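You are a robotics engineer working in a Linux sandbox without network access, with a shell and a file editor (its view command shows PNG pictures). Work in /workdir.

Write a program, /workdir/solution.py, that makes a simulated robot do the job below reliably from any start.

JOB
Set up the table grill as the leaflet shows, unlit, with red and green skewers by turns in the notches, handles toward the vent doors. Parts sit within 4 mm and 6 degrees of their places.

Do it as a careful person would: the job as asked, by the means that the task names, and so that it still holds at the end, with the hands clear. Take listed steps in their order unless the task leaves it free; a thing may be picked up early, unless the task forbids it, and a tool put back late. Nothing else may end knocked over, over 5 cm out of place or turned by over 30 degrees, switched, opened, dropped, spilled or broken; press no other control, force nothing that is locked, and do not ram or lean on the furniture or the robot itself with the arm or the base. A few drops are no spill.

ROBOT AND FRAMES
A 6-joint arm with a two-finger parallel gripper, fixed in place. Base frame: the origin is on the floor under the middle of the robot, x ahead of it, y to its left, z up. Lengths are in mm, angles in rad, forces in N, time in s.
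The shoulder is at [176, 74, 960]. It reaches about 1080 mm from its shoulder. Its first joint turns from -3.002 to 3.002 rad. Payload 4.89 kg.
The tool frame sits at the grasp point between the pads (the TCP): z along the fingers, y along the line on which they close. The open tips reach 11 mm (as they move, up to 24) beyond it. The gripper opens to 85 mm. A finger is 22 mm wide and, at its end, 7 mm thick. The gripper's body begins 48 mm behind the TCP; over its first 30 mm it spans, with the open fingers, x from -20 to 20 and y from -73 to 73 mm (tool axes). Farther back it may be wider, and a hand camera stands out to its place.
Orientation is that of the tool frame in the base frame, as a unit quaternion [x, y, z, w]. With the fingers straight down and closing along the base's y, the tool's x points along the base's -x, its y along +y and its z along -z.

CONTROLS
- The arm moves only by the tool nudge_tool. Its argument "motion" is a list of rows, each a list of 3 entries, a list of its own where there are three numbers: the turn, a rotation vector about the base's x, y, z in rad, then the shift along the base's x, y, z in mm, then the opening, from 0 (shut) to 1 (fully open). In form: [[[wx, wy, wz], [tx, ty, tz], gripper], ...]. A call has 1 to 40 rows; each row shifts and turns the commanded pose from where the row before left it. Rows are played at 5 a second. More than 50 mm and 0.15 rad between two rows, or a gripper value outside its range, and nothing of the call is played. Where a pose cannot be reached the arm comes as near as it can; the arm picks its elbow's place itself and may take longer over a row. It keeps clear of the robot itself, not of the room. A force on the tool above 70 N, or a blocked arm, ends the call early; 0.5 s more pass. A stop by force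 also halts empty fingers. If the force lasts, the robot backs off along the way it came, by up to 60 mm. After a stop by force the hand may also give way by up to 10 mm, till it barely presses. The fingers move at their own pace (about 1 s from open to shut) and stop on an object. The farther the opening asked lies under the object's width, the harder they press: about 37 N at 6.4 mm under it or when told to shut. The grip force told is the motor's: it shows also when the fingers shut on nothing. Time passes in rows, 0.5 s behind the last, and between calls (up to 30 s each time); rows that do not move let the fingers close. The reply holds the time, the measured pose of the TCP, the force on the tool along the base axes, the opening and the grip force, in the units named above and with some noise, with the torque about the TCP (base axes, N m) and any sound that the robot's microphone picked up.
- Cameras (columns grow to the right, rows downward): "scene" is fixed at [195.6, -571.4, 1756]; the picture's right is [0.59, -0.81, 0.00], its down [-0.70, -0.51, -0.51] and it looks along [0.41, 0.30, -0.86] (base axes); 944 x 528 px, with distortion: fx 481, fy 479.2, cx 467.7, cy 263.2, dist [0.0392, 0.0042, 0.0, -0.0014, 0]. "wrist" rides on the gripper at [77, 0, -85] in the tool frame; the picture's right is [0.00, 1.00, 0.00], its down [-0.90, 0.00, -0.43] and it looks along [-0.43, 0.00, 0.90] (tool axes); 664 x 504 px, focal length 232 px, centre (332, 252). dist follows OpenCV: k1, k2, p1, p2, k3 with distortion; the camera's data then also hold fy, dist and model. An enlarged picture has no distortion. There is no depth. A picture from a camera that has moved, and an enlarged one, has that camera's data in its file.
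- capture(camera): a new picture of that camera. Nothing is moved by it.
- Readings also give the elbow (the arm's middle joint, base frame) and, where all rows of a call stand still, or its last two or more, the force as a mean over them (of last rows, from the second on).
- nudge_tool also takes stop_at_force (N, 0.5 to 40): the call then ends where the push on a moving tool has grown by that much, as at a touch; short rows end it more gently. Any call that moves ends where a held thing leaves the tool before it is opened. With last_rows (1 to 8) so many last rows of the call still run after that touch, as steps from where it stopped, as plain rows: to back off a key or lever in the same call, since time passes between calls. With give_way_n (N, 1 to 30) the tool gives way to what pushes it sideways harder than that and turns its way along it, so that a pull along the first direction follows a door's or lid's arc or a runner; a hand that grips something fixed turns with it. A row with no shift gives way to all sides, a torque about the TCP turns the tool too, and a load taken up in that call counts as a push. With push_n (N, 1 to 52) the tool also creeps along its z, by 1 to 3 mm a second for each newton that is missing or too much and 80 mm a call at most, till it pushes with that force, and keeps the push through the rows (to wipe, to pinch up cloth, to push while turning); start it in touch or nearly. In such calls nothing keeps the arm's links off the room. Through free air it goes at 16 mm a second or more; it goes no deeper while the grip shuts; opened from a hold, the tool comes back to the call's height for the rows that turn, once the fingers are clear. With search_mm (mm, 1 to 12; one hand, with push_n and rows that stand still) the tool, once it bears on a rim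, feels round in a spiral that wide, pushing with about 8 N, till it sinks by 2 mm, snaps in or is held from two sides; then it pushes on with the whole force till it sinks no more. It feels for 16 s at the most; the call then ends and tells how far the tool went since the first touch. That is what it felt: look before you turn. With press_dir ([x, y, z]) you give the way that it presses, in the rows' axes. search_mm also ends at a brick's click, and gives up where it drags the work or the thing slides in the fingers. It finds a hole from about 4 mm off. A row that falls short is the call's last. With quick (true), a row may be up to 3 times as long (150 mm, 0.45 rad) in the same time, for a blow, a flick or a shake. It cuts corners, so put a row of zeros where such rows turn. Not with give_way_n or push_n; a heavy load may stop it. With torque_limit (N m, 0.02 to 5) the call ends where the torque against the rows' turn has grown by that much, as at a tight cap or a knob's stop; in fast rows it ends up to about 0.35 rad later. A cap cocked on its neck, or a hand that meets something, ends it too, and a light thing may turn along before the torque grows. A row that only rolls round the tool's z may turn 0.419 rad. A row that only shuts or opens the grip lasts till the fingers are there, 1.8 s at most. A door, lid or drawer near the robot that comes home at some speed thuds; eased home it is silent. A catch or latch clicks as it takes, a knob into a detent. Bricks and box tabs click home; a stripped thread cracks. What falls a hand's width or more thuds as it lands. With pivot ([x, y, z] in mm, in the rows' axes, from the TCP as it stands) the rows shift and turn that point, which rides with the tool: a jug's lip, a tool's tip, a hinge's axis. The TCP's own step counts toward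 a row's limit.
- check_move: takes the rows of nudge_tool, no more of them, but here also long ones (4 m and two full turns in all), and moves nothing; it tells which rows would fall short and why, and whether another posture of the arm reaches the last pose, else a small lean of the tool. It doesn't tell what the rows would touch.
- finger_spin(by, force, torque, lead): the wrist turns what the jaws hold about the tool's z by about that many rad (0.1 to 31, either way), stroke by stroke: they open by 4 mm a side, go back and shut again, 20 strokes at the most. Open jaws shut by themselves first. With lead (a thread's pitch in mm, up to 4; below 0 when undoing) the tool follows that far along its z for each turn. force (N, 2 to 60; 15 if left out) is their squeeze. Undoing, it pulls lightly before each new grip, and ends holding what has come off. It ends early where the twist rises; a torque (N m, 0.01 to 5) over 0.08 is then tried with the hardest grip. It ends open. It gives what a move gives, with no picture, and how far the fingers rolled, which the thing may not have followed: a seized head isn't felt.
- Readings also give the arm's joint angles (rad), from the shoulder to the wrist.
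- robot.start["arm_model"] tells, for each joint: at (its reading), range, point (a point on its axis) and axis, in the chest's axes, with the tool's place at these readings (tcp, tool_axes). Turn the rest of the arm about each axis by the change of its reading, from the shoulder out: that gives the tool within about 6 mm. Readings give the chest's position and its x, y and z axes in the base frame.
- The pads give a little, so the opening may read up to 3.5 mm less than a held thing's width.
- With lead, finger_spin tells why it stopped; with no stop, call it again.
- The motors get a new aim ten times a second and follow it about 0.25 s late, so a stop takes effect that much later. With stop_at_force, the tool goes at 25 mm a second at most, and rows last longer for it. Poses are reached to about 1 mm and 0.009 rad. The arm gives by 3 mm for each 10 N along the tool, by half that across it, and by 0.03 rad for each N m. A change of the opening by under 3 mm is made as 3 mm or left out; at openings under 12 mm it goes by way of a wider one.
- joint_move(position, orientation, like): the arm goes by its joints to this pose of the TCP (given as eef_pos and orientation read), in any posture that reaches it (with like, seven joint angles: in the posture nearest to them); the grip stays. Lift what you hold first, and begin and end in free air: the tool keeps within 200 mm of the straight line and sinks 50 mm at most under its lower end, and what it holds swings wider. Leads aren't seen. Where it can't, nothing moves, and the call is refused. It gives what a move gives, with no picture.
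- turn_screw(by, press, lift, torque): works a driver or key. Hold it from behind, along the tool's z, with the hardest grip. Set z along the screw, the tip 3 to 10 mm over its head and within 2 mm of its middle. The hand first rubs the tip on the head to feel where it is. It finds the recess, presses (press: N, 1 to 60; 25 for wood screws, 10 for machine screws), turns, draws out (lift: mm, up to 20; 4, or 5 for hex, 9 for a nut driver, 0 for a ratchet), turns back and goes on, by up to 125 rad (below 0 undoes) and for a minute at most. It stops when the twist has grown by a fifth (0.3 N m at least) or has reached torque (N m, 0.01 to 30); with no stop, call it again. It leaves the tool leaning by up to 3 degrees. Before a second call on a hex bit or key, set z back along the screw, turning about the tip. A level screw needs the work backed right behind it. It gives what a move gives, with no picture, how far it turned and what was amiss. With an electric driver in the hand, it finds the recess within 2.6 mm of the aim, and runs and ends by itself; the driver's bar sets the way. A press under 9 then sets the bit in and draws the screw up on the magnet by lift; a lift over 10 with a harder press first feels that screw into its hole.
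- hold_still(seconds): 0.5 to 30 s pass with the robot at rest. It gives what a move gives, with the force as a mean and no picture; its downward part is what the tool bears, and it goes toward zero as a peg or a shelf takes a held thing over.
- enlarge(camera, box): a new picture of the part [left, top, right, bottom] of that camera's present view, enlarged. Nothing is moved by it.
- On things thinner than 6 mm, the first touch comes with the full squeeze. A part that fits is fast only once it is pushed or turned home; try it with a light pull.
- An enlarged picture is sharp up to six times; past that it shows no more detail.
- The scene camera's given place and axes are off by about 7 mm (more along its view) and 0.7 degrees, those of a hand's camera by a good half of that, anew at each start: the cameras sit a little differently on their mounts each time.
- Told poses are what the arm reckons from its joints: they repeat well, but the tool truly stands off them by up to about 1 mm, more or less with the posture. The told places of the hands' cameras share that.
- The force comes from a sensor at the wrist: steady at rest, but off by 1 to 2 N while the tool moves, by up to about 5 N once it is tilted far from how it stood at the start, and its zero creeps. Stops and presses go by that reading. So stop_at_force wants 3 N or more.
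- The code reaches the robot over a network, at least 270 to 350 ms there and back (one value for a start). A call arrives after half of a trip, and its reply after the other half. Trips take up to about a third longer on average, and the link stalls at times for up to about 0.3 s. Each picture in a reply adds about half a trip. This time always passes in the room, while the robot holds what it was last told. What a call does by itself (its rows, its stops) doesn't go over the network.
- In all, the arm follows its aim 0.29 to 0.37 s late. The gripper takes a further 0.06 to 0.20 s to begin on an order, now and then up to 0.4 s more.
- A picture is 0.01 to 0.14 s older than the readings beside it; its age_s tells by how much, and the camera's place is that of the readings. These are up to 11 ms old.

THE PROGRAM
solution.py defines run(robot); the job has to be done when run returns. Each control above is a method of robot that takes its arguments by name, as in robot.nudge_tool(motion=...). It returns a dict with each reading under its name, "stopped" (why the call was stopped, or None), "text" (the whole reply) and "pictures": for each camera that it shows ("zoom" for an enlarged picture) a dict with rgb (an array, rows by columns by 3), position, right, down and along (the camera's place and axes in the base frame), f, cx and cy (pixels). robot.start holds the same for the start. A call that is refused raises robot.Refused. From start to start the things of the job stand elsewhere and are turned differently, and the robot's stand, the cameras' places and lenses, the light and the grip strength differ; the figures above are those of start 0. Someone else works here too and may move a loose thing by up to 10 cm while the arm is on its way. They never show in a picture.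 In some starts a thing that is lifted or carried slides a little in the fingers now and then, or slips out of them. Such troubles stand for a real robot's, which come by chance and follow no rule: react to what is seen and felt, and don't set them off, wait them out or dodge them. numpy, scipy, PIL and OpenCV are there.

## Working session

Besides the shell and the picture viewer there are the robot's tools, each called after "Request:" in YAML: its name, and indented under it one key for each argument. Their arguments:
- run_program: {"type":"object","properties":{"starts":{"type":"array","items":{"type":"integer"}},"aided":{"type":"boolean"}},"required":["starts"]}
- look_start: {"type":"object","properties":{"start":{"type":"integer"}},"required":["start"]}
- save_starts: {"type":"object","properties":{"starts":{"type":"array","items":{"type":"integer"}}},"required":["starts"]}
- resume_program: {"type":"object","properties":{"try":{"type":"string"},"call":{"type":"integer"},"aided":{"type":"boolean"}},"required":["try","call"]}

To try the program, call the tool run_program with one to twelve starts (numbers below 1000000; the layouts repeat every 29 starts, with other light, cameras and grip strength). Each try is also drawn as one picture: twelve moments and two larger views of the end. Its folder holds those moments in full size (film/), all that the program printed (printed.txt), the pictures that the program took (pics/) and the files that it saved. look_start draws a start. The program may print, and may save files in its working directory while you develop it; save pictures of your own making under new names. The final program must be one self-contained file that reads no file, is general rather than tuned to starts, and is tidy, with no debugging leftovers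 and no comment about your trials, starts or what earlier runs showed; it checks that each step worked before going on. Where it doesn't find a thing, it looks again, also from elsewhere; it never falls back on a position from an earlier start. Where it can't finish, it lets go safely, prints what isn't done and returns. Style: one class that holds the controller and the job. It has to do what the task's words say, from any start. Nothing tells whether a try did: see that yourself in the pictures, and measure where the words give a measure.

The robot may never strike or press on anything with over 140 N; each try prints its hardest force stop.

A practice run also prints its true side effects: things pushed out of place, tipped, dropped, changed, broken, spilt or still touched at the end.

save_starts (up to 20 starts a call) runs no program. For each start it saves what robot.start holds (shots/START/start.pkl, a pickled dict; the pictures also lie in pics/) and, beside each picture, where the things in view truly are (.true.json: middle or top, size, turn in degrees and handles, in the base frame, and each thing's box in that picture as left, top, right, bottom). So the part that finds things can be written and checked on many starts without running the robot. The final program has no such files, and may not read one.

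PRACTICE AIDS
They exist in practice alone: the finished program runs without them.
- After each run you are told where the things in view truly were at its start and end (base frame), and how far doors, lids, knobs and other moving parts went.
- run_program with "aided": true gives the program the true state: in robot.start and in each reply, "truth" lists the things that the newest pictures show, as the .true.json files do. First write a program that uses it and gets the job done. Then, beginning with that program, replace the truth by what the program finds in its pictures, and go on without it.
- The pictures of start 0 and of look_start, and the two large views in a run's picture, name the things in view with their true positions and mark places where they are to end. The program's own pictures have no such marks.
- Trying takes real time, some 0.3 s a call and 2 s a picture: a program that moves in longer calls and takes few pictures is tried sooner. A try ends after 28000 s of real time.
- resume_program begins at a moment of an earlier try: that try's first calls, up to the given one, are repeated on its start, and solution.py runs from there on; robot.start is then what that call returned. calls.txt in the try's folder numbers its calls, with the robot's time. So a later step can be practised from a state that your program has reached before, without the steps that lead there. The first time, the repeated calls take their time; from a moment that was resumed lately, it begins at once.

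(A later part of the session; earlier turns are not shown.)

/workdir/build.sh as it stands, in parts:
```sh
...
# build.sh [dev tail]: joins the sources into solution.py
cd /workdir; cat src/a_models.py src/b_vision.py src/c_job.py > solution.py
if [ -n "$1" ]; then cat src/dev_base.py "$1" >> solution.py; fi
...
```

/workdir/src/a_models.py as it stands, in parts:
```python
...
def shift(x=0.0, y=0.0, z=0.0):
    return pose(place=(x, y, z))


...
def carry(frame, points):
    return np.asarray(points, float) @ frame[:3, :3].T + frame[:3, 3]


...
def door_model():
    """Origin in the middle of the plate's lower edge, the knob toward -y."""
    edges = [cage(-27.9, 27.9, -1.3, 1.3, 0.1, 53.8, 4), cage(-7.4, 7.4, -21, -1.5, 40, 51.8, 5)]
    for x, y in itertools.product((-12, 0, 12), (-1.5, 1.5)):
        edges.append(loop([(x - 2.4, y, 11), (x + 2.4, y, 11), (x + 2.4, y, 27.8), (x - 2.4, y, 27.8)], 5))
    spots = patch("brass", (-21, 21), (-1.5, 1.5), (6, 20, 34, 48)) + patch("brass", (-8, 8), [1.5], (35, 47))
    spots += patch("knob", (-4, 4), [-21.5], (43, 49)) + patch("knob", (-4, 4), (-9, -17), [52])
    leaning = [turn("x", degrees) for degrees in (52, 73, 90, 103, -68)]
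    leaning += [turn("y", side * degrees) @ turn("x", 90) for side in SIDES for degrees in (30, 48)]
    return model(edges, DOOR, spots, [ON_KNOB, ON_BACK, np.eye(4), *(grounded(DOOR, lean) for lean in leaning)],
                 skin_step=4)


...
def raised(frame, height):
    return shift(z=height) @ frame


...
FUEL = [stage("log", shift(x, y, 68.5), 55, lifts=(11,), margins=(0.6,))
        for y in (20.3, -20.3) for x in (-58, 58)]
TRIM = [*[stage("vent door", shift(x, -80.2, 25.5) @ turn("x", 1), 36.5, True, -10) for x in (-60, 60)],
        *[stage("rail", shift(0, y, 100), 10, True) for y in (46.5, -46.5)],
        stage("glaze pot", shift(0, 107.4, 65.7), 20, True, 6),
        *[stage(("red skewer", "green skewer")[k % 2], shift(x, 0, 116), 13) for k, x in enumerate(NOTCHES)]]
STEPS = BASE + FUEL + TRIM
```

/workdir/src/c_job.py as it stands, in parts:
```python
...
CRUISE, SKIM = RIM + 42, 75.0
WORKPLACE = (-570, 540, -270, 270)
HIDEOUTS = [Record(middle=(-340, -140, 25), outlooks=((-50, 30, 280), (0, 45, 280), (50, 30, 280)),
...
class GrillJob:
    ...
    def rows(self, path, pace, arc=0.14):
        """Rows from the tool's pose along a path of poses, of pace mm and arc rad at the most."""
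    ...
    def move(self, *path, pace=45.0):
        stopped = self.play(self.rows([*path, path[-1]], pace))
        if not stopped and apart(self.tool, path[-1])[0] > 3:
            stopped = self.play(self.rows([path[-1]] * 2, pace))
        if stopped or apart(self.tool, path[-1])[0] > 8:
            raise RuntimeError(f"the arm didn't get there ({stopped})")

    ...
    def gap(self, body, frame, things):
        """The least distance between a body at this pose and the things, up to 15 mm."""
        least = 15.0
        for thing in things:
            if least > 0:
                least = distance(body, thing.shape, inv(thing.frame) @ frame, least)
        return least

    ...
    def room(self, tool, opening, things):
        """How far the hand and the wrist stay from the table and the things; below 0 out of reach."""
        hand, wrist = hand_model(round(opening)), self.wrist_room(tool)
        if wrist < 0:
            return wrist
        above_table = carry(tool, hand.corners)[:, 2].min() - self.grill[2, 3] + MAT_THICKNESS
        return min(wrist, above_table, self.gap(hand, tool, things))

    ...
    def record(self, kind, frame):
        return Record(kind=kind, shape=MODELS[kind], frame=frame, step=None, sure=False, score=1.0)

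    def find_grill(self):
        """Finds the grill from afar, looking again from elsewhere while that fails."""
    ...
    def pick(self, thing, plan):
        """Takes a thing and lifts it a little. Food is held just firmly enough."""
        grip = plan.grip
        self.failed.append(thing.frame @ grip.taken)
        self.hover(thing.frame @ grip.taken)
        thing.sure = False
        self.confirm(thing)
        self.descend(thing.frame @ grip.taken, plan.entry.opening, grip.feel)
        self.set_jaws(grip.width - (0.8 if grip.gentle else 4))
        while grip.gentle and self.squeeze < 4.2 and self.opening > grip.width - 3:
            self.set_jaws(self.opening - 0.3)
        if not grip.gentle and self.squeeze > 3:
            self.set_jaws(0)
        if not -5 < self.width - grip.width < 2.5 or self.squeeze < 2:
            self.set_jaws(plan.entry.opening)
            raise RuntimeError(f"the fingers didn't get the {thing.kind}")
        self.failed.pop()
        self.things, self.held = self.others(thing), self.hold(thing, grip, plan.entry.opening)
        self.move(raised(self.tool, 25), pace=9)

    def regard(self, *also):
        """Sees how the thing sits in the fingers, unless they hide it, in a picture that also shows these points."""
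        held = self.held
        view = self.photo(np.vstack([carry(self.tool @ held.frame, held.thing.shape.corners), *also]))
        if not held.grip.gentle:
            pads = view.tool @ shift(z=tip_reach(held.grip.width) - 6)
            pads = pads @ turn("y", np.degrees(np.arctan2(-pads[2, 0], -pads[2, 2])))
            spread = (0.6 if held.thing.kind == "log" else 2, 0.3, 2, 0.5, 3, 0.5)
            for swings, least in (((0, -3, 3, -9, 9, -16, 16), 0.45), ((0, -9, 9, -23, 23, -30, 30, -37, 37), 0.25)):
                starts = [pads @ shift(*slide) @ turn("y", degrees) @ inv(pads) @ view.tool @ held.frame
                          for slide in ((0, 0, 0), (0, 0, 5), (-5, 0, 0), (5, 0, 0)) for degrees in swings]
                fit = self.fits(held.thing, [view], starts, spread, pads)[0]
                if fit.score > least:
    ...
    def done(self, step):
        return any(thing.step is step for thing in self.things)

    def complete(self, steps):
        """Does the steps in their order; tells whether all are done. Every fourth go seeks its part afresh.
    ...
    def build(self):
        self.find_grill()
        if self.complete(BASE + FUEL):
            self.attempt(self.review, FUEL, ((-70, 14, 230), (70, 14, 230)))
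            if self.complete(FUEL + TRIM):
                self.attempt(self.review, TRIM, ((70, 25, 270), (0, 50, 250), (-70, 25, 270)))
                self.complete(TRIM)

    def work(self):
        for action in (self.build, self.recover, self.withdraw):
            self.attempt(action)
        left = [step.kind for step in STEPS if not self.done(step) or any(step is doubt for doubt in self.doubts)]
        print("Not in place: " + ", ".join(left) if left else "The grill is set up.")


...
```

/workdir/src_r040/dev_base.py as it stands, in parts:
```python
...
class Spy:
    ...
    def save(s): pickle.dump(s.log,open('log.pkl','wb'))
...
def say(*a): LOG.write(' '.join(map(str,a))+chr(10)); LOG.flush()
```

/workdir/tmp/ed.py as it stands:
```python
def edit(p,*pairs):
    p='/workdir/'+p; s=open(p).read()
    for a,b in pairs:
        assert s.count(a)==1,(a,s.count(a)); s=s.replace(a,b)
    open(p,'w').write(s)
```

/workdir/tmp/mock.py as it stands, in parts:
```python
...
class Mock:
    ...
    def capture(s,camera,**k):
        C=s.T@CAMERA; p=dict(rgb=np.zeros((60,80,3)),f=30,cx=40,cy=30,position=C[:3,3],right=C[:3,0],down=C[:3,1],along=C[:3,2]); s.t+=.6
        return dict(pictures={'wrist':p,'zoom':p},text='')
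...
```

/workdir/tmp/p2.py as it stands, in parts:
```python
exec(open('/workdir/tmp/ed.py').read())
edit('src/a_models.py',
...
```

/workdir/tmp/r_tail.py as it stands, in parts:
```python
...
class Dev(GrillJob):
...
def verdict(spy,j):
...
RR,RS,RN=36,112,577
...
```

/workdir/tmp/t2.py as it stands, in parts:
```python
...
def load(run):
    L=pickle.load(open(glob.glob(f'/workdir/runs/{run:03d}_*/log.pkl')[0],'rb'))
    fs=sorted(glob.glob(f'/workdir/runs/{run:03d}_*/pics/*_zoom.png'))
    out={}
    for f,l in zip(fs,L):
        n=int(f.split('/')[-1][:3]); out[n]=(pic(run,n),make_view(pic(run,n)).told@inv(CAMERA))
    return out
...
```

View /workdir/tmp/m.png

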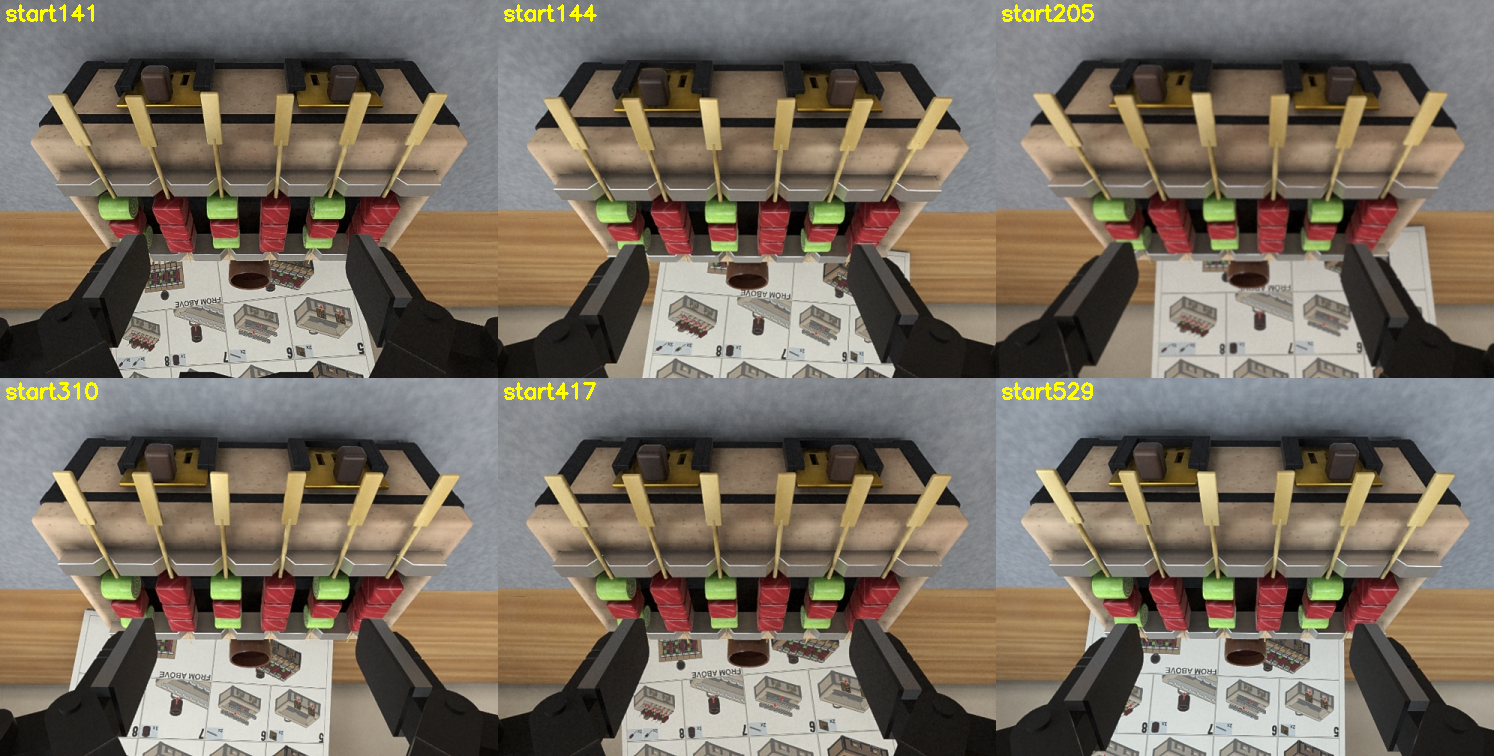

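Request:
run_program:
  starts: [613,734,856,977,1091,1213]

```text
start 613: the program ran to its end; ended at 1080 s after 556 calls; force stops 0; side effects: none; picture: runs/041_start613/film.png
truly, at the start (base frame, mm): table grill middle [719.0, -209.0, 803.0], turned -134.0 degrees; ash pan middle [978.0, 90.0, 759.0], turned 178.0 degrees; fire grate middle [889.0, -81.0, 759.0], turned 132.0 degrees; glaze pot middle [732.0, 79.0, 774.0], turned -114.0 degrees; charcoal log middle [465.0, -244.0, 761.0], turned 173.0 degrees; charcoal log middle [421.0, -290.0, 761.0], turned 173.0 degrees; charcoal log middle [377.0, -337.0, 761.0], turned 173.0 degrees; charcoal log middle [333.0, -383.0, 761.0], turned 173.0 degrees; vent door middle [844.0, 223.0, 747.0], turned -128.0 degrees; vent door middle [747.0, 131.0, 747.0], turned 174.0 degrees; notched rail middle [579.0, -77.0, 759.0], turned -134.0 degrees; notched rail middle [626.0, -88.0, 759.0], turned 47.0 degrees; tuna skewer middle [607.0, -345.0, 758.0], turned -134.0 degrees; leek skewer middle [507.0, -449.0, 758.0], turned -134.0 degrees; tuna skewer middle [574.0, -379.0, 758.0], turned -134.0 degrees; leek skewer middle [474.0, -483.0, 758.0], turned -134.0 degrees
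truly, at the end (base frame, mm): table grill middle [719.0, -209.0, 803.0], turned -134.0 degrees; ash pan middle [702.0, -193.0, 787.0], turned -134.0 degrees; fire grate middle [702.0, -193.0, 809.0], turned -134.0 degrees; glaze pot middle [779.0, -266.0, 840.0], turned -138.0 degrees; charcoal log middle [756.0, -165.0, 816.0], turned 143.0 degrees; charcoal log middle [676.0, -248.0, 816.0], turned 143.0 degrees; charcoal log middle [726.0, -137.0, 816.0], turned 143.0 degrees; charcoal log middle [647.0, -220.0, 816.0], turned 143.0 degrees; vent door middle [676.0, -87.0, 801.0], turned -134.0 degrees; vent door middle [594.0, -173.0, 801.0], turned -134.0 degrees; notched rail middle [668.0, -160.0, 859.0], turned -134.0 degrees; notched rail middle [735.0, -224.0, 859.0], turned 46.0 degrees; tuna skewer middle [647.0, -218.0, 864.0], turned -134.0 degrees; leek skewer middle [725.0, -136.0, 864.0], turned -134.0 degrees; tuna skewer middle [751.0, -108.0, 864.0], turned -134.0 degrees; leek skewer middle [673.0, -191.0, 864.0], turned -134.0 degrees
The grill is set up.

start 734: the program ran to its end; ended at 1368 s after 678 calls; force stops 0; side effects: none; picture: runs/041_start734/film.png
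truly, at the start (base frame, mm): table grill middle [721.0, -410.0, 803.0], turned -135.0 degrees; ash pan middle [1024.0, -92.0, 759.0], turned -1.0 degrees; fire grate middle [891.0, -240.0, 759.0], turned -45.0 degrees; glaze pot middle [781.0, -131.0, 774.0], turned -30.0 degrees; charcoal log middle [467.0, -438.0, 761.0], turned -151.0 degrees; charcoal log middle [422.0, -484.0, 761.0], turned -151.0 degrees; charcoal log middle [376.0, -529.0, 761.0], turned -151.0 degrees; charcoal log middle [331.0, -574.0, 761.0], turned -151.0 degrees; vent door middle [901.0, 48.0, 750.0], turned -93.0 degrees; vent door middle [811.0, -38.0, 753.0], turned -14.0 degrees; notched rail middle [585.0, -274.0, 759.0], turned -135.0 degrees; notched rail middle [613.0, -302.0, 759.0], turned -135.0 degrees; tuna skewer middle [606.0, -542.0, 758.0], turned -135.0 degrees; leek skewer middle [504.0, -644.0, 758.0], turned -135.0 degrees; tuna skewer middle [572.0, -576.0, 758.0], turned -135.0 degrees; leek skewer middle [470.0, -678.0, 758.0], turned -135.0 degrees
truly, at the end (base frame, mm): table grill middle [721.0, -410.0, 803.0], turned -135.0 degrees; ash pan middle [704.0, -393.0, 787.0], turned -135.0 degrees; fire grate middle [703.0, -393.0, 809.0], turned -135.0 degrees; glaze pot middle [780.0, -468.0, 840.0], turned -11.0 degrees; charcoal log middle [758.0, -366.0, 816.0], turned 130.0 degrees; charcoal log middle [676.0, -449.0, 816.0], turned 130.0 degrees; charcoal log middle [731.0, -337.0, 816.0], turned 130.0 degrees; charcoal log middle [647.0, -420.0, 816.0], turned 130.0 degrees; vent door middle [682.0, -286.0, 800.0], turned -135.0 degrees; vent door middle [597.0, -371.0, 800.0], turned -135.0 degrees; notched rail middle [671.0, -359.0, 859.0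], turned -135.0 degrees; notched rail middle [736.0, -425.0, 859.0], turned -135.0 degrees; tuna skewer middle [648.0, -417.0, 864.0], turned -135.0 degrees; leek skewer middle [729.0, -337.0, 864.0], turned -135.0 degrees; tuna skewer middle [755.0, -309.0, 864.0], turned -135.0 degrees; leek skewer middle [675.0, -390.0, 864.0], turned -135.0 degrees
Setback: the arm didn't get there (row 3 (row 3: joint 3 at its end (1 is at the shoulder); short by 2.0 mm and 0.087 rad))
Setback: the red skewer slipped out of the fingers
Setback: the fingers didn't get the green skewer
The grill is set up.

start 856: the program ran to its end; ended at 1180 s after 577 calls; force stops 0; side effects: none; picture: runs/041_start856/film.png
truly, at the start (base frame, mm): table grill middle [593.0, -341.0, 803.0], turned -135.0 degrees; ash pan middle [912.0, -70.0, 759.0], turned -88.0 degrees; fire grate middle [763.0, -171.0, 759.0], turned -45.0 degrees; glaze pot middle [610.0, -62.0, 774.0], turned 56.0 degrees; charcoal log middle [338.0, -370.0, 761.0], turned -176.0 degrees; charcoal log middle [293.0, -415.0, 761.0], turned -176.0 degrees; charcoal log middle [248.0, -460.0, 761.0], turned -176.0 degrees; charcoal log middle [203.0, -505.0, 761.0], turned -176.0 degrees; vent door middle [737.0, 59.0, 775.0], turned -135.0 degrees; vent door middle [677.0, 35.0, 747.0], turned -131.0 degrees; notched rail middle [456.0, -205.0, 759.0], turned -135.0 degrees; notched rail middle [485.0, -233.0, 759.0], turned -135.0 degrees; tuna skewer middle [478.0, -473.0, 758.0], turned -135.0 degrees; leek skewer middle [376.0, -575.0, 758.0], turned -135.0 degrees; tuna skewer middle [444.0, -507.0, 758.0], turned -135.0 degrees; leek skewer middle [342.0, -609.0, 758.0],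 turned -135.0 degrees
truly, at the end (base frame, mm): table grill middle [593.0, -341.0, 803.0], turned -135.0 degrees; ash pan middle [576.0, -324.0, 787.0], turned -135.0 degrees; fire grate middle [575.0, -323.0, 809.0], turned -135.0 degrees; glaze pot middle [652.0, -400.0, 840.0], turned 35.0 degrees; charcoal log middle [631.0, -298.0, 816.0], turned 110.0 degrees; charcoal log middle [548.0, -379.0, 816.0], turned 110.0 degrees; charcoal log middle [601.0, -270.0, 816.0], turned 110.0 degrees; charcoal log middle [519.0, -350.0, 816.0], turned 110.0 degrees; vent door middle [553.0, -217.0, 801.0], turned -135.0 degrees; vent door middle [469.0, -302.0, 800.0], turned -135.0 degrees; notched rail middle [542.0, -291.0, 859.0], turned 45.0 degrees; notched rail middle [609.0, -357.0, 859.0], turned 45.0 degrees; tuna skewer middle [520.0, -349.0, 864.0], turned -135.0 degrees; leek skewer middle [600.0, -267.0, 864.0], turned -135.0 degrees; tuna skewer middle [626.0, -240.0, 864.0], turned -135.0 degrees; leek skewer middle [547.0, -322.0, 864.0], turned -135.0 degrees
Setback: the log slipped out of the fingers
The grill is set up.

start 977: the program ran to its end; ended at 1593 s after 691 calls; force stops 0; side effects: none; picture: runs/041_start977/film.png
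truly, at the start (base frame, mm): table grill middle [587.0, -345.0, 803.0], turned -135.0 degrees; ash pan middle [937.0, -66.0, 759.0], turned 144.0 degrees; fire grate middle [820.0, -210.0, 759.0], turned -54.0 degrees; glaze pot middle [579.0, -91.0, 774.0], turned 22.0 degrees; charcoal log middle [333.0, -373.0, 761.0], turned 156.0 degrees; charcoal log middle [288.0, -418.0, 761.0], turned 156.0 degrees; charcoal log middle [243.0, -463.0, 761.0], turned 156.0 degrees; charcoal log middle [197.0, -509.0, 761.0], turned 156.0 degrees; vent door middle [733.0, 54.0, 775.0], turned -135.0 degrees; vent door middle [669.0, -9.0, 775.0], turned -135.0 degrees; notched rail middle [374.0, -230.0, 751.0], turned 45.0 degrees; notched rail middle [480.0, -237.0, 759.0], turned -135.0 degrees; tuna skewer middle [472.0, -477.0, 758.0], turned -135.0 degrees; leek skewer middle [370.0, -579.0, 758.0], turned -135.0 degrees; tuna skewer middle [438.0, -511.0, 758.0], turned -135.0 degrees; leek skewer middle [336.0, -613.0, 758.0], turned -135.0 degrees
truly, at the end (base frame, mm): table grill middle [587.0, -345.0, 803.0], turned -135.0 degrees; ash pan middle [571.0, -328.0, 787.0], turned 45.0 degrees; fire grate middle [571.0, -327.0, 809.0], turned -135.0 degrees; glaze pot middle [579.0, -91.0, 774.0], turned 22.0 degrees; charcoal log middle [625.0, -301.0, 816.0], turned -96.0 degrees; charcoal log middle [543.0, -384.0, 816.0], turned -96.0 degrees; charcoal log middle [597.0, -272.0, 816.0], turned -96.0 degrees; charcoal log middle [515.0, -354.0, 816.0], turned -96.0 degrees; vent door middle [762.0, 24.0, 775.0], turned -136.0 degrees; vent door middle [549.0, -221.0, 801.0], turned -135.0 degrees; notched rail middle [374.0, -230.0, 751.0], turned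 45.0 degrees; notched rail middle [480.0, -237.0, 759.0], turned -135.0 degrees; tuna skewer middle [472.0, -477.0, 758.0], turned -135.0 degrees; leek skewer middle [370.0, -579.0, 758.0], turned -135.0 degrees; tuna skewer middle [438.0, -511.0, 758.0], turned -135.0 degrees; leek skewer middle [336.0, -613.0, 758.0], turned -135.0 degrees
Setback: the vent door slipped out of the fingers
Setback: found no vent door
Setback: the fingers didn't get the vent door
Setback: the vent door isn't where it was
Setback: found no vent door
Setback: found no vent door
Setback: found no vent door
Setback: the vent door isn't where it was
Setback: found no vent door
Setback: found no vent door
Setback: found no vent door
Setback: the vent door isn't where it was
Not in place: vent door, rail, rail, glaze pot, red skewer, green skewer, red skewer, green skewer, red skewer, green skewer

start 1091: the program ran to its end; ended at 1236 s after 614 calls; force stops 0; side effects: none; picture: runs/041_start1091/film.png
truly, at the start (base frame, mm): table grill middle [694.0, -512.0, 803.0], turned -137.0 degrees; ash pan middle [997.0, -270.0, 759.0], turned 132.0 degrees; fire grate middle [871.0, -351.0, 759.0], turned -47.0 degrees; glaze pot middle [684.0, -215.0, 770.0], turned -120.0 degrees; charcoal log middle [438.0, -530.0, 761.0], turned 174.0 degrees; charcoal log middle [391.0, -573.0, 761.0], turned 174.0 degrees; charcoal log middle [344.0, -616.0, 761.0], turned 174.0 degrees; charcoal log middle [297.0, -660.0, 761.0], turned 174.0 degrees; vent door middle [883.0, -85.0, 760.0], turned -168.0 degrees; vent door middle [808.0, -114.0, 747.0], turned -68.0 degrees; notched rail middle [563.0, -370.0, 759.0], turned -137.0 degrees; notched rail middle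 [590.0, -400.0, 759.0], turned -137.0 degrees; tuna skewer middle [573.0, -640.0, 758.0], turned -137.0 degrees; leek skewer middle [467.0, -737.0, 758.0], turned -137.0 degrees; tuna skewer middle [537.0, -672.0, 758.0], turned -137.0 degrees; leek skewer middle [431.0, -769.0, 758.0], turned -137.0 degrees
truly, at the end (base frame, mm): table grill middle [694.0, -512.0, 803.0], turned -137.0 degrees; ash pan middle [677.0, -495.0, 787.0], turned -138.0 degrees; fire grate middle [677.0, -494.0, 809.0], turned -138.0 degrees; glaze pot middle [750.0, -573.0, 840.0], turned -139.0 degrees; charcoal log middle [734.0, -470.0, 816.0], turned 138.0 degrees; charcoal log middle [648.0, -549.0, 816.0], turned 138.0 degrees; charcoal log middle [706.0, -440.0, 816.0], turned 138.0 degrees; charcoal log middle [621.0, -519.0, 816.0], turned 138.0 degrees; vent door middle [571.0, -469.0, 801.0], turned -137.0 degrees; vent door middle [660.0, -387.0, 801.0], turned -137.0 degrees; notched rail middle [645.0, -460.0, 859.0], turned -137.0 degrees; notched rail middle [708.0, -528.0, 859.0], turned -138.0 degrees; tuna skewer middle [621.0, -518.0, 864.0], turned -138.0 degrees; leek skewer middle [704.0, -440.0, 864.0], turned -138.0 degrees; tuna skewer middle [733.0, -415.0, 864.0], turned -138.0 degrees; leek skewer middle [648.0, -491.0, 864.0], turned -138.0 degrees
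Setback: no way leads there
The grill is set up.

start 1213: the program ran to its end; ended at 1819 s after 775 calls; force stops 0; side effects: grill door0 on the floor; picture: runs/041_start1213/film.png
truly, at the start (base frame, mm): table grill middle [505.0, -336.0, 803.0], turned -135.0 degrees; ash pan middle [771.0, 25.0, 759.0], turned -150.0 degrees; fire grate middle [676.0, -167.0, 759.0], turned -45.0 degrees; glaze pot middle [499.0, -87.0, 774.0], turned -98.0 degrees; charcoal log middle [251.0, -364.0, 761.0], turned -114.0 degrees; charcoal log middle [206.0, -409.0, 761.0], turned -114.0 degrees; charcoal log middle [160.0, -454.0, 761.0], turned -114.0 degrees; charcoal log middle [115.0, -499.0, 761.0], turned -114.0 degrees; vent door middle [632.0, 100.0, 750.0], turned -1.0 degrees; vent door middle [558.0, -16.0, 761.0], turned -98.0 degrees; notched rail middle [369.0, -199.0, 759.0], turned -135.0 degrees; notched rail middle [398.0, -227.0, 759.0], turned -135.0 degrees; tuna skewer middle [390.0, -468.0, 758.0], turned -135.0 degrees; leek skewer middle [288.0, -569.0, 758.0], turned -135.0 degrees; tuna skewer middle [356.0, -502.0, 758.0], turned -135.0 degrees; leek skewer middle [254.0, -603.0, 758.0], turned -135.0 degrees
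truly, at the end (base frame, mm): table grill middle [505.0, -336.0, 803.0], turned -135.0 degrees; ash pan middle [487.0, -318.0, 787.0], turned -135.0 degrees; fire grate middle [488.0, -318.0, 809.0], turned -135.0 degrees; glaze pot middle [499.0, -87.0, 774.0], turned -98.0 degrees; charcoal log middle [543.0, -291.0, 816.0], turned 144.0 degrees; charcoal log middle [461.0, -374.0, 816.0], turned 144.0 degrees; charcoal log middle [514.0, -263.0, 816.0], turned 144.0 degrees; charcoal log middle [432.0, -345.0, 816.0], turned 144.0 degrees; vent door middle [467.0, -212.0, 800.0], turned -135.0 degrees; notched rail middle [369.0, -199.0, 759.0], turned -135.0 degrees; notched rail middle [398.0, -227.0, 759.0], turned -135.0 degrees; tuna skewer middle [390.0, -468.0, 758.0], turned -135.0 degrees; leek skewer middle [288.0, -569.0, 758.0], turned -135.0 degrees; tuna skewer middle [356.0, -502.0, 758.0], turned -135.0 degrees; leek skewer middle [254.0, -603.0, 758.0], turned -135.0 degrees; tuna skewer middle [336.0, -548.0, 758.0], turned 48.0 degrees
Setback: the vent door slipped out of the fingers
Setback: found no vent door
Setback: found no vent door
Setback: found no vent door
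Setback: found no vent door
Setback: found no vent door
Setback: found no vent door
Setback: found no vent door
Setback: found no vent door
Setback: found no vent door
Setback: found no vent door
Setback: found no vent door
Not in place: vent door, rail, rail, glaze pot, red skewer, green skewer, red skewer, green skewer, red skewer, green skewer
```

View /workdir/runs/041_start977/film.png

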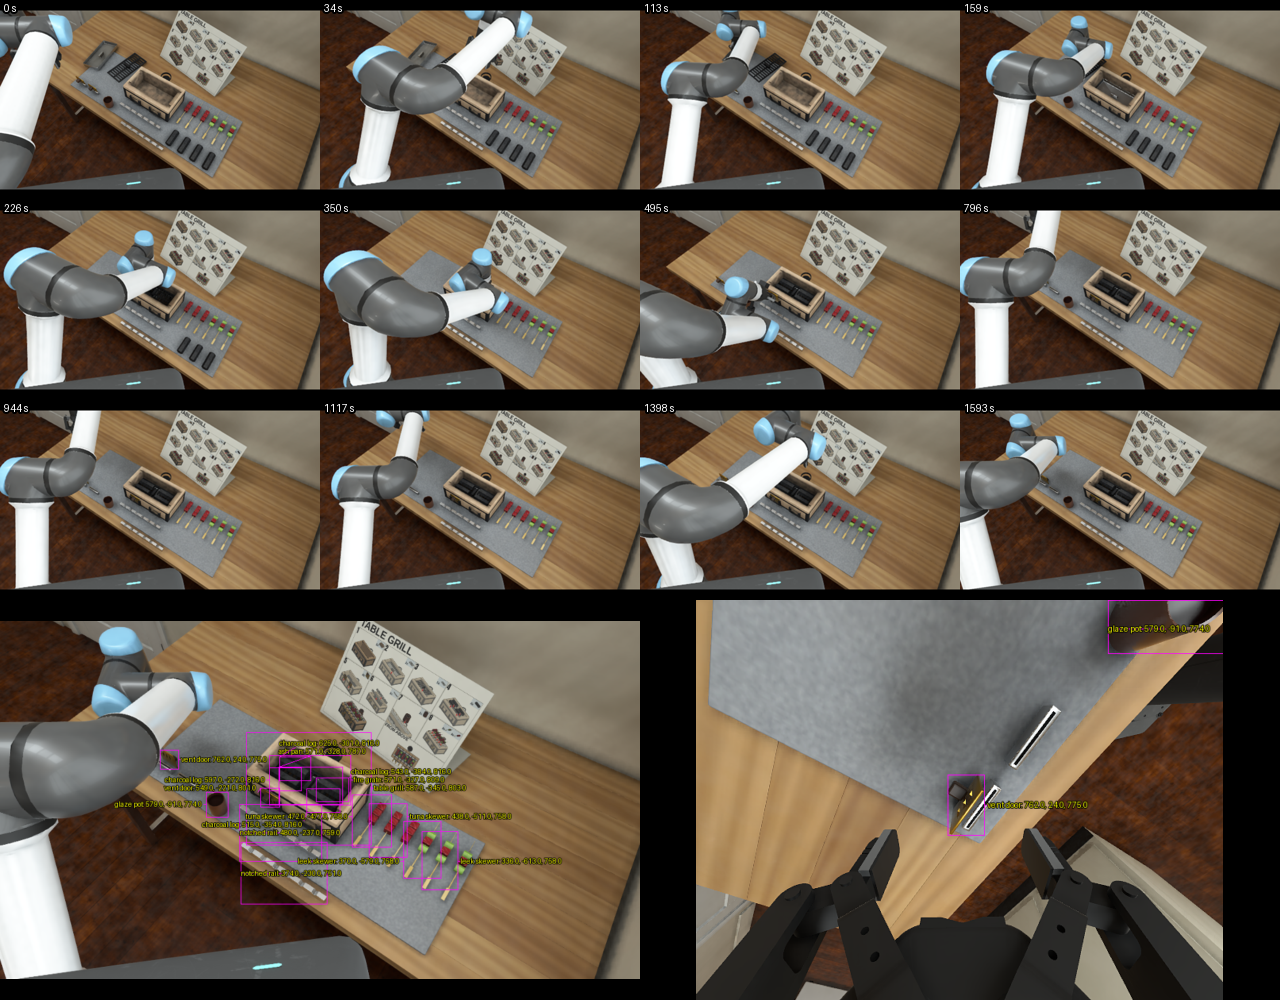

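View /workdir/runs/041_start1213/film.png

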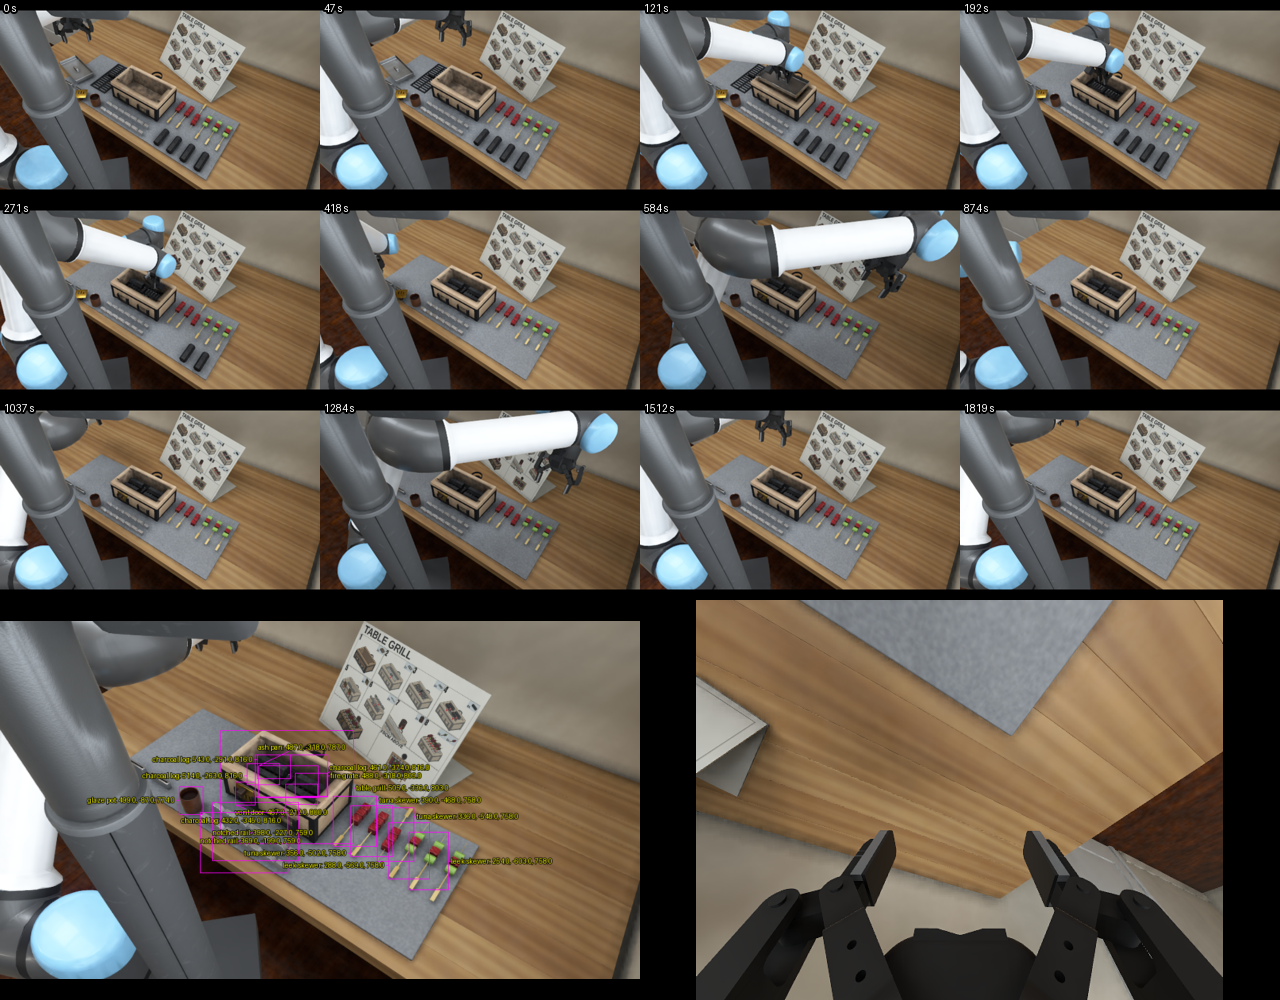

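```bash
cd /workdir; ls runs/041_start977 | head; head -3 runs/041_start977/calls.txt; ls runs/041_start977/pics | tr '\n' ' ' | cut -c1-1500; cat tmp/t15.py | head -40
```

```text
calls.txt
film
film.png
pics
printed.txt
solution.py
1 1.4 s check_move
2 5.3 s nudge_tool
3 5.6 s enlarge
000_scene.json 000_scene.png 000_wrist.json 000_wrist.png 004_zoom.json 004_zoom.png 007_zoom.json 007_zoom.png 012_zoom.json 012_zoom.png 016_zoom.json 016_zoom.png 020_zoom.json 020_zoom.png 024_zoom.json 024_zoom.png 028_zoom.json 028_zoom.png 031_zoom.json 031_zoom.png 035_zoom.json 035_zoom.png 039_zoom.json 039_zoom.png 042_zoom.json 042_zoom.png 046_zoom.json 046_zoom.png 050_zoom.json 050_zoom.png 054_zoom.json 054_zoom.png 065_zoom.json 065_zoom.png 068_zoom.json 068_zoom.png 083_zoom.json 083_zoom.png 086_zoom.json 086_zoom.png 097_zoom.json 097_zoom.png 098_zoom.json 098_zoom.png 101_zoom.json 101_zoom.png 102_zoom.json 102_zoom.png 116_zoom.json 116_zoom.png 119_zoom.json 119_zoom.png 130_zoom.json 130_zoom.png 131_zoom.json 131_zoom.png 143_zoom.json 143_zoom.png 147_zoom.json 147_zoom.png 157_zoom.json 157_zoom.png 158_zoom.json 158_zoom.png 170_zoom.json 170_zoom.png 174_zoom.json 174_zoom.png 184_zoom.json 184_zoom.png 185_zoom.json 185_zoom.png 196_zoom.json 196_zoom.png 199_zoom.json 199_zoom.png 209_zoom.json 209_zoom.png 210_zoom.json 210_zoom.png 222_zoom.json 222_zoom.png 225_zoom.json 225_zoom.png 229_zoom.json 229_zoom.png 232_zoom.json 232_zoom.png 235_zoom.json 235_zoom.png 238_zoom.json 238_zoom.png 241_zoom.json 241_zoom.png 245_zoom.json 245_zoom.png 249_zoom.json 249_zoom.png 252_zoom.json 252_zoom.png 255_zoom.json 255_zoom.png 258_zoom.json 258_zoom.png 262_zoom.json 262_zoom.png 265_zoom.json 265_zoom.png 275_zoom.json 275_zoom.png 276_zoom.js
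exec(open('dev.py').read())
def restore(run,s,n):
    d=pickle.load(open(rdir(run,s)+f'/snap{n:04d}.pkl','rb')); j=GrillJob(Fake(s)); j.grill,j.mount,j.biases=d['grill'],d['mount'],d['biases']
    for k,f,st,u in d['things']:
        t=j.record(k,f); t.step=None if st is None else STEPS[st]; t.sure=u; j.things.append(t)
    log=pickle.load(open(rdir(run,s)+'/log.pkl','rb')); off=log[0][2].get('first',0)
    j.note([r for a,b,r in log[:n-off] if 'eef_pos' in r][-1]); return j
if __name__=='__main__':
    j=restore(9,10,128); th=[t for t in j.things if t.kind=='vent door' and not t.step][0]
    p=j.staging(th,STEPS[7],j.others(th)); goal=raised(th.frame@p.grip.taken,65)
    hub = j.grill @ shift(0, -60, CRUISE + 90) @ turn("z", 90) @ DOWN
    print(posture(j.tool,j.shoulder).roll,posture(goal,j.shoulder).roll,j.route(j.tool,hub) is None,j.route(hub,goal) is None)
    C=hand_model(85).corners
    for way in crossings(hub,goal):
        way=[raised(q,max(0,j.grill[2,3]+CRUISE-carry(q,C)[:,2].min())) for q in way]
        print([None if a is None else (round(a.roll,1),round(a.bend,1)) for a in [posture(q,j.shoulder) for q in way[::max(1,len(way)//8)]+way[-1:]]])
```

```bash
cd /workdir; cat > tmp/mon.py <<'EOF'
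import sys,glob,cv2,numpy as np
d=sys.argv[1]; rows=[]
for n in sys.argv[2:]:
    f=glob.glob(f'/workdir/runs/{d}/pics/{int(n):03d}_*.png')[0]
    im=cv2.resize(cv2.imread(f),(498,378),interpolation=cv2.INTER_AREA); cv2.putText(im,n,(5,20),0,.7,(0,255,255),2); rows.append(im)
while len(rows)%3: rows.append(rows[0]*0)
cv2.imwrite('/workdir/tmp/m.png',np.vstack([np.hstack(rows[i:i+3]) for i in range(0,len(rows),3)]))
EOF
for s in 977 1213; do ls runs/041_start$s/pics/*.png | sed 's/.*\///; s/_.*//' | awk '$1>215 && $1<420' | tr '\n' ' '; echo; done; sed -n 222,300p runs/041_start977/calls.txt | awk '{printf "%s:%s:%s ",$1,$2,substr($4,1,2)}'; echo; sed -n 215,290p runs/041_start1213/calls.txt | awk '{printf "%s:%s:%s ",$1,$2,substr($4,1,2)}'; cat runs/041_start977/pics/275_zoom.json
```

```text
222 225 229 232 235 238 241 245 249 252 255 258 262 265 275 276 278 279 288 289 292 293 301 304 307 311 324 327 330 333 336 340 343 346 349 352 356 359 362 365 368 372 375 378 381 384 388 391 394 397 400 403 413 416 419 
216 228 231 234 238 241 244 248 252 262 271 274 278 287 288 291 292 294 295 307 311 324 327 330 333 336 340 343 346 349 352 356 359 362 365 368 372 375 378 381 384 388 391 394 397 400 403 407 410 413 416 419 
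222:445.5:ch 223:450.2:nu 224:450.5:en 225:453.9:ch 226:459.2:nu 227:459.6:en 228:461.7:nu 229:463.2:nu 230:465.9:nu 231:468.4:nu 232:469.7:nu 233:471.4:nu 234:471.8:ch 235:475.7:nu 236:476.0:en 237:477.2:en 238:478.8:nu 239:479.1:en 240:480.3:en 241:481.8:nu 242:483.2:nu 243:484.4:nu 244:485.8:nu 245:487.1:nu 246:488.4:nu 247:490.5:nu 248:491.8:nu 249:492.1:en 250:493.3:en 251:494.8:nu 252:495.2:en 253:496.3:en 254:497.8:nu 255:499.1:nu 256:503.2:nu 257:504.7:nu 258:506.4:nu 259:508.1:nu 260:510.2:nu 261:510.6:en 262:511.3:ch 263:515.2:nu 264:515.5:en 265:516.0:ch 266:520.6:nu 267:520.9:en 268:524.0:ch 269:529.2:nu 270:529.5:en 271:531.8:nu 272:533.3:nu 273:536.0:nu 274:538.5:nu 275:539.8:nu 276:541.5:nu 277:541.9:ch 278:543.3:nu 279:543.7:ch 280:549.6:nu 281:552.1:nu 282:552.5:en 283:553.0:ch 284:556.3:nu 285:556.7:en 286:557.2:ch 287:560.4:nu 288:560.7:en 289:561.2:ch 290:564.2:nu 291:564.5:en 292:565.0:ch 293:568.1:nu 294:568.5:en 295:598.6:ch 296:603.5:nu 297:603.9:en 298:604.4:ch 299:608.2:nu 300:608.5:en 
215:450.4:en 216:452.1:nu 217:453.7:nu 218:456.4:nu 219:458.8:nu 220:460.1:nu 221:461.9:nu 222:462.2:ch 223:468.8:nu 224:469.1:en 225:471.1:nu 226:474.1:nu 227:475.6:nu 228:477.4:nu 229:479.3:nu 230:481.0:nu 231:481.4:ch 232:485.5:nu 233:485.8:en 234:486.3:ch 235:491.1:nu 236:491.4:en 237:494.8:ch 238:500.7:nu 239:501.0:en 240:503.4:nu 241:505.0:nu 242:507.7:nu 243:510.0:nu 244:511.5:nu 245:513.2:nu 246:513.6:ch 247:518.7:nu 248:519.0:en 249:520.1:en 250:521.7:nu 251:522.0:en 252:523.1:en 253:524.8:nu 254:525.1:en 255:526.1:en 256:527.6:nu 257:529.0:nu 258:530.3:nu 259:531.7:nu 260:533.0:nu 261:534.3:nu 262:538.3:nu 263:540.0:nu 264:541.8:nu 265:543.6:nu 266:546.0:nu 267:546.2:en 268:553.6:ch 269:559.4:nu 270:559.7:en 271:561.6:nu 272:563.2:nu 273:565.9:nu 274:568.3:nu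 275:569.6:nu 276:571.3:nu 277:571.7:ch 278:573.4:nu 279:573.8:ch 280:581.3:nu 281:583.8:nu 282:584.1:en 283:584.7:ch 284:588.0:nu 285:588.3:en 286:588.8:ch 287:592.0:nu 288:592.3:en 289:592.8:ch 290:595.8:nu {"position": [455.4, -127.2, 924.9], "right": [0.7054, 0.7088, -0.0035], "down": [0.4135, -0.4075, 0.8142], "along": [0.5756, -0.5758, -0.5806], "f": 677.6, "cx": 330.5, "cy": 278.3, "age_s": 0.032}
```

```bash
cd /workdir; python3 tmp/mon.py 041_start977 304 307 311 340 343 346; cp tmp/m.png tmp/m1.png; python3 tmp/mon.py 041_start1213 244 248 252 262 311 324; python3 - <<'EOF'
import cv2,numpy as np
cv2.imwrite('/workdir/tmp/m.png',np.vstack([cv2.imread('/workdir/tmp/m1.png'),cv2.imread('/workdir/tmp/m.png')]))
EOF
```

```text
(no output)
```

View /workdir/tmp/m.png

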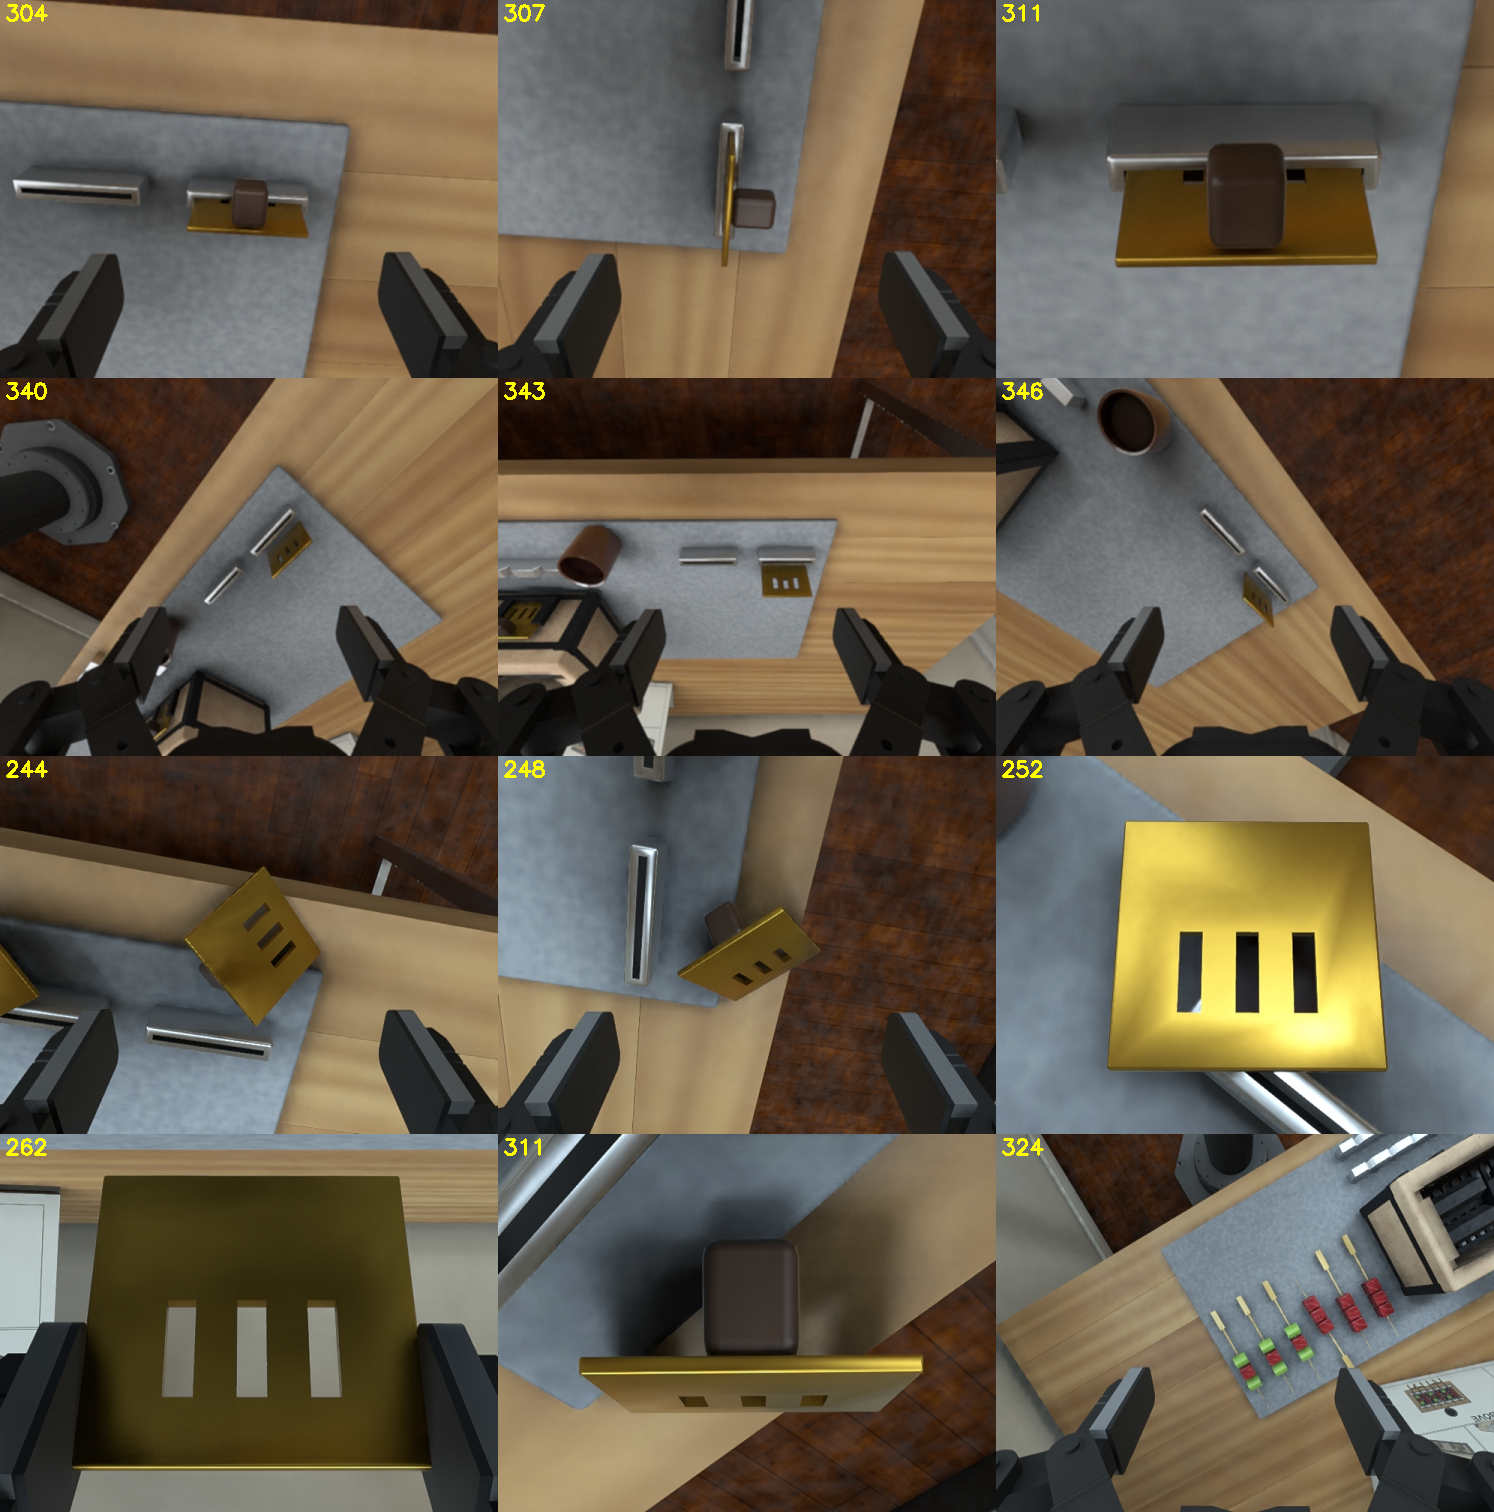

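```bash
cd /workdir; cat > tmp/edit_a.py <<'EOF'
exec(open('tmp/ed.py').read())
edit('src/a_models.py',("(52, 73, 90, 103, -68)","(52, 73, 90, 103, 174, -68)"))
edit('src/c_job.py',
("""        self.move(raised(self.tool, 25), pace=9)
""","""        self.move(raised(self.tool, 25), pace=9)
        self.draw_in()

    def draw_in(self):
        \"\"\"Brings the held thing away from the table's front edge, at the least height at which the way is clear.\"\"\"
        held = self.held
        _, y, z = carry(inv(self.grill) @ self.tool @ held.frame, held.thing.shape.middle)
        for height in range(0, 50, 8) if y < SAFE_LINE - 10 and z < SKIM else ():
            path = [shift(*step * self.grill[:3, 1]) @ raised(self.tool, height)
                    for step in np.linspace(0, SAFE_LINE - y, 9)]
            if all(min(self.room(tool, held.grip.width, self.things),
                       self.gap(held.thing.shape, tool @ held.frame, self.things)) > 7 for tool in path):
                return self.move(path[0], path[-1], pace=20)
"""),
("""WORKPLACE = (""","""SAFE_LINE = -70.0
WORKPLACE = ("""))
EOF
python3 tmp/edit_a.py; cat > tmp/r2.py <<'EOF'
def run(robot):
    robot=Spy(robot); now=robot.start
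    st=dict(pickle.load(open(f'/workdir/shots/{RS%29}/start.pkl','rb')))
    r=robot.hold_still(seconds=0.5); st.update({k:v for k,v in r.items() if k!='pictures'})
    st['pictures']={c:robot.capture(camera=c)['pictures'][c] for c in ('scene','wrist')}
    robot.start=st; j=Dev(robot); j.find_grill(); j.find_grill=lambda: None
    for s in STEPS[:RK]:
        t=j.record(s.kind,j.grill@s.seat); t.step=s; t.sure=True; j.things.append(t)
    rev=j.review; j.review=lambda steps,o: steps is FUEL and any(j.done(s) for s in TRIM) or rev(steps,o)
    try:
        if RE: j.complete(STEPS[:RE])
        else: j.work()
    except Exception: traceback.print_exc()
    try: verdict(robot,j)
    except Exception: say(traceback.format_exc())
    robot.save()
EOF
cat > resume2.sh <<'EOF'
#!/bin/bash
# resume2.sh START DONE_STEPS LAST_STEP : dev build that goes on from a moment of a clean try
cd /workdir; (cat tmp/e2.py; echo "RS,RK,RE=$1,$2,$3"; cat tmp/r2.py) > tmp/r_tail.py; ./build.sh tmp/r_tail.py
EOF
chmod +x resume2.sh; ./resume2.sh 977 7 10
```

```text
1824 solution.py
```

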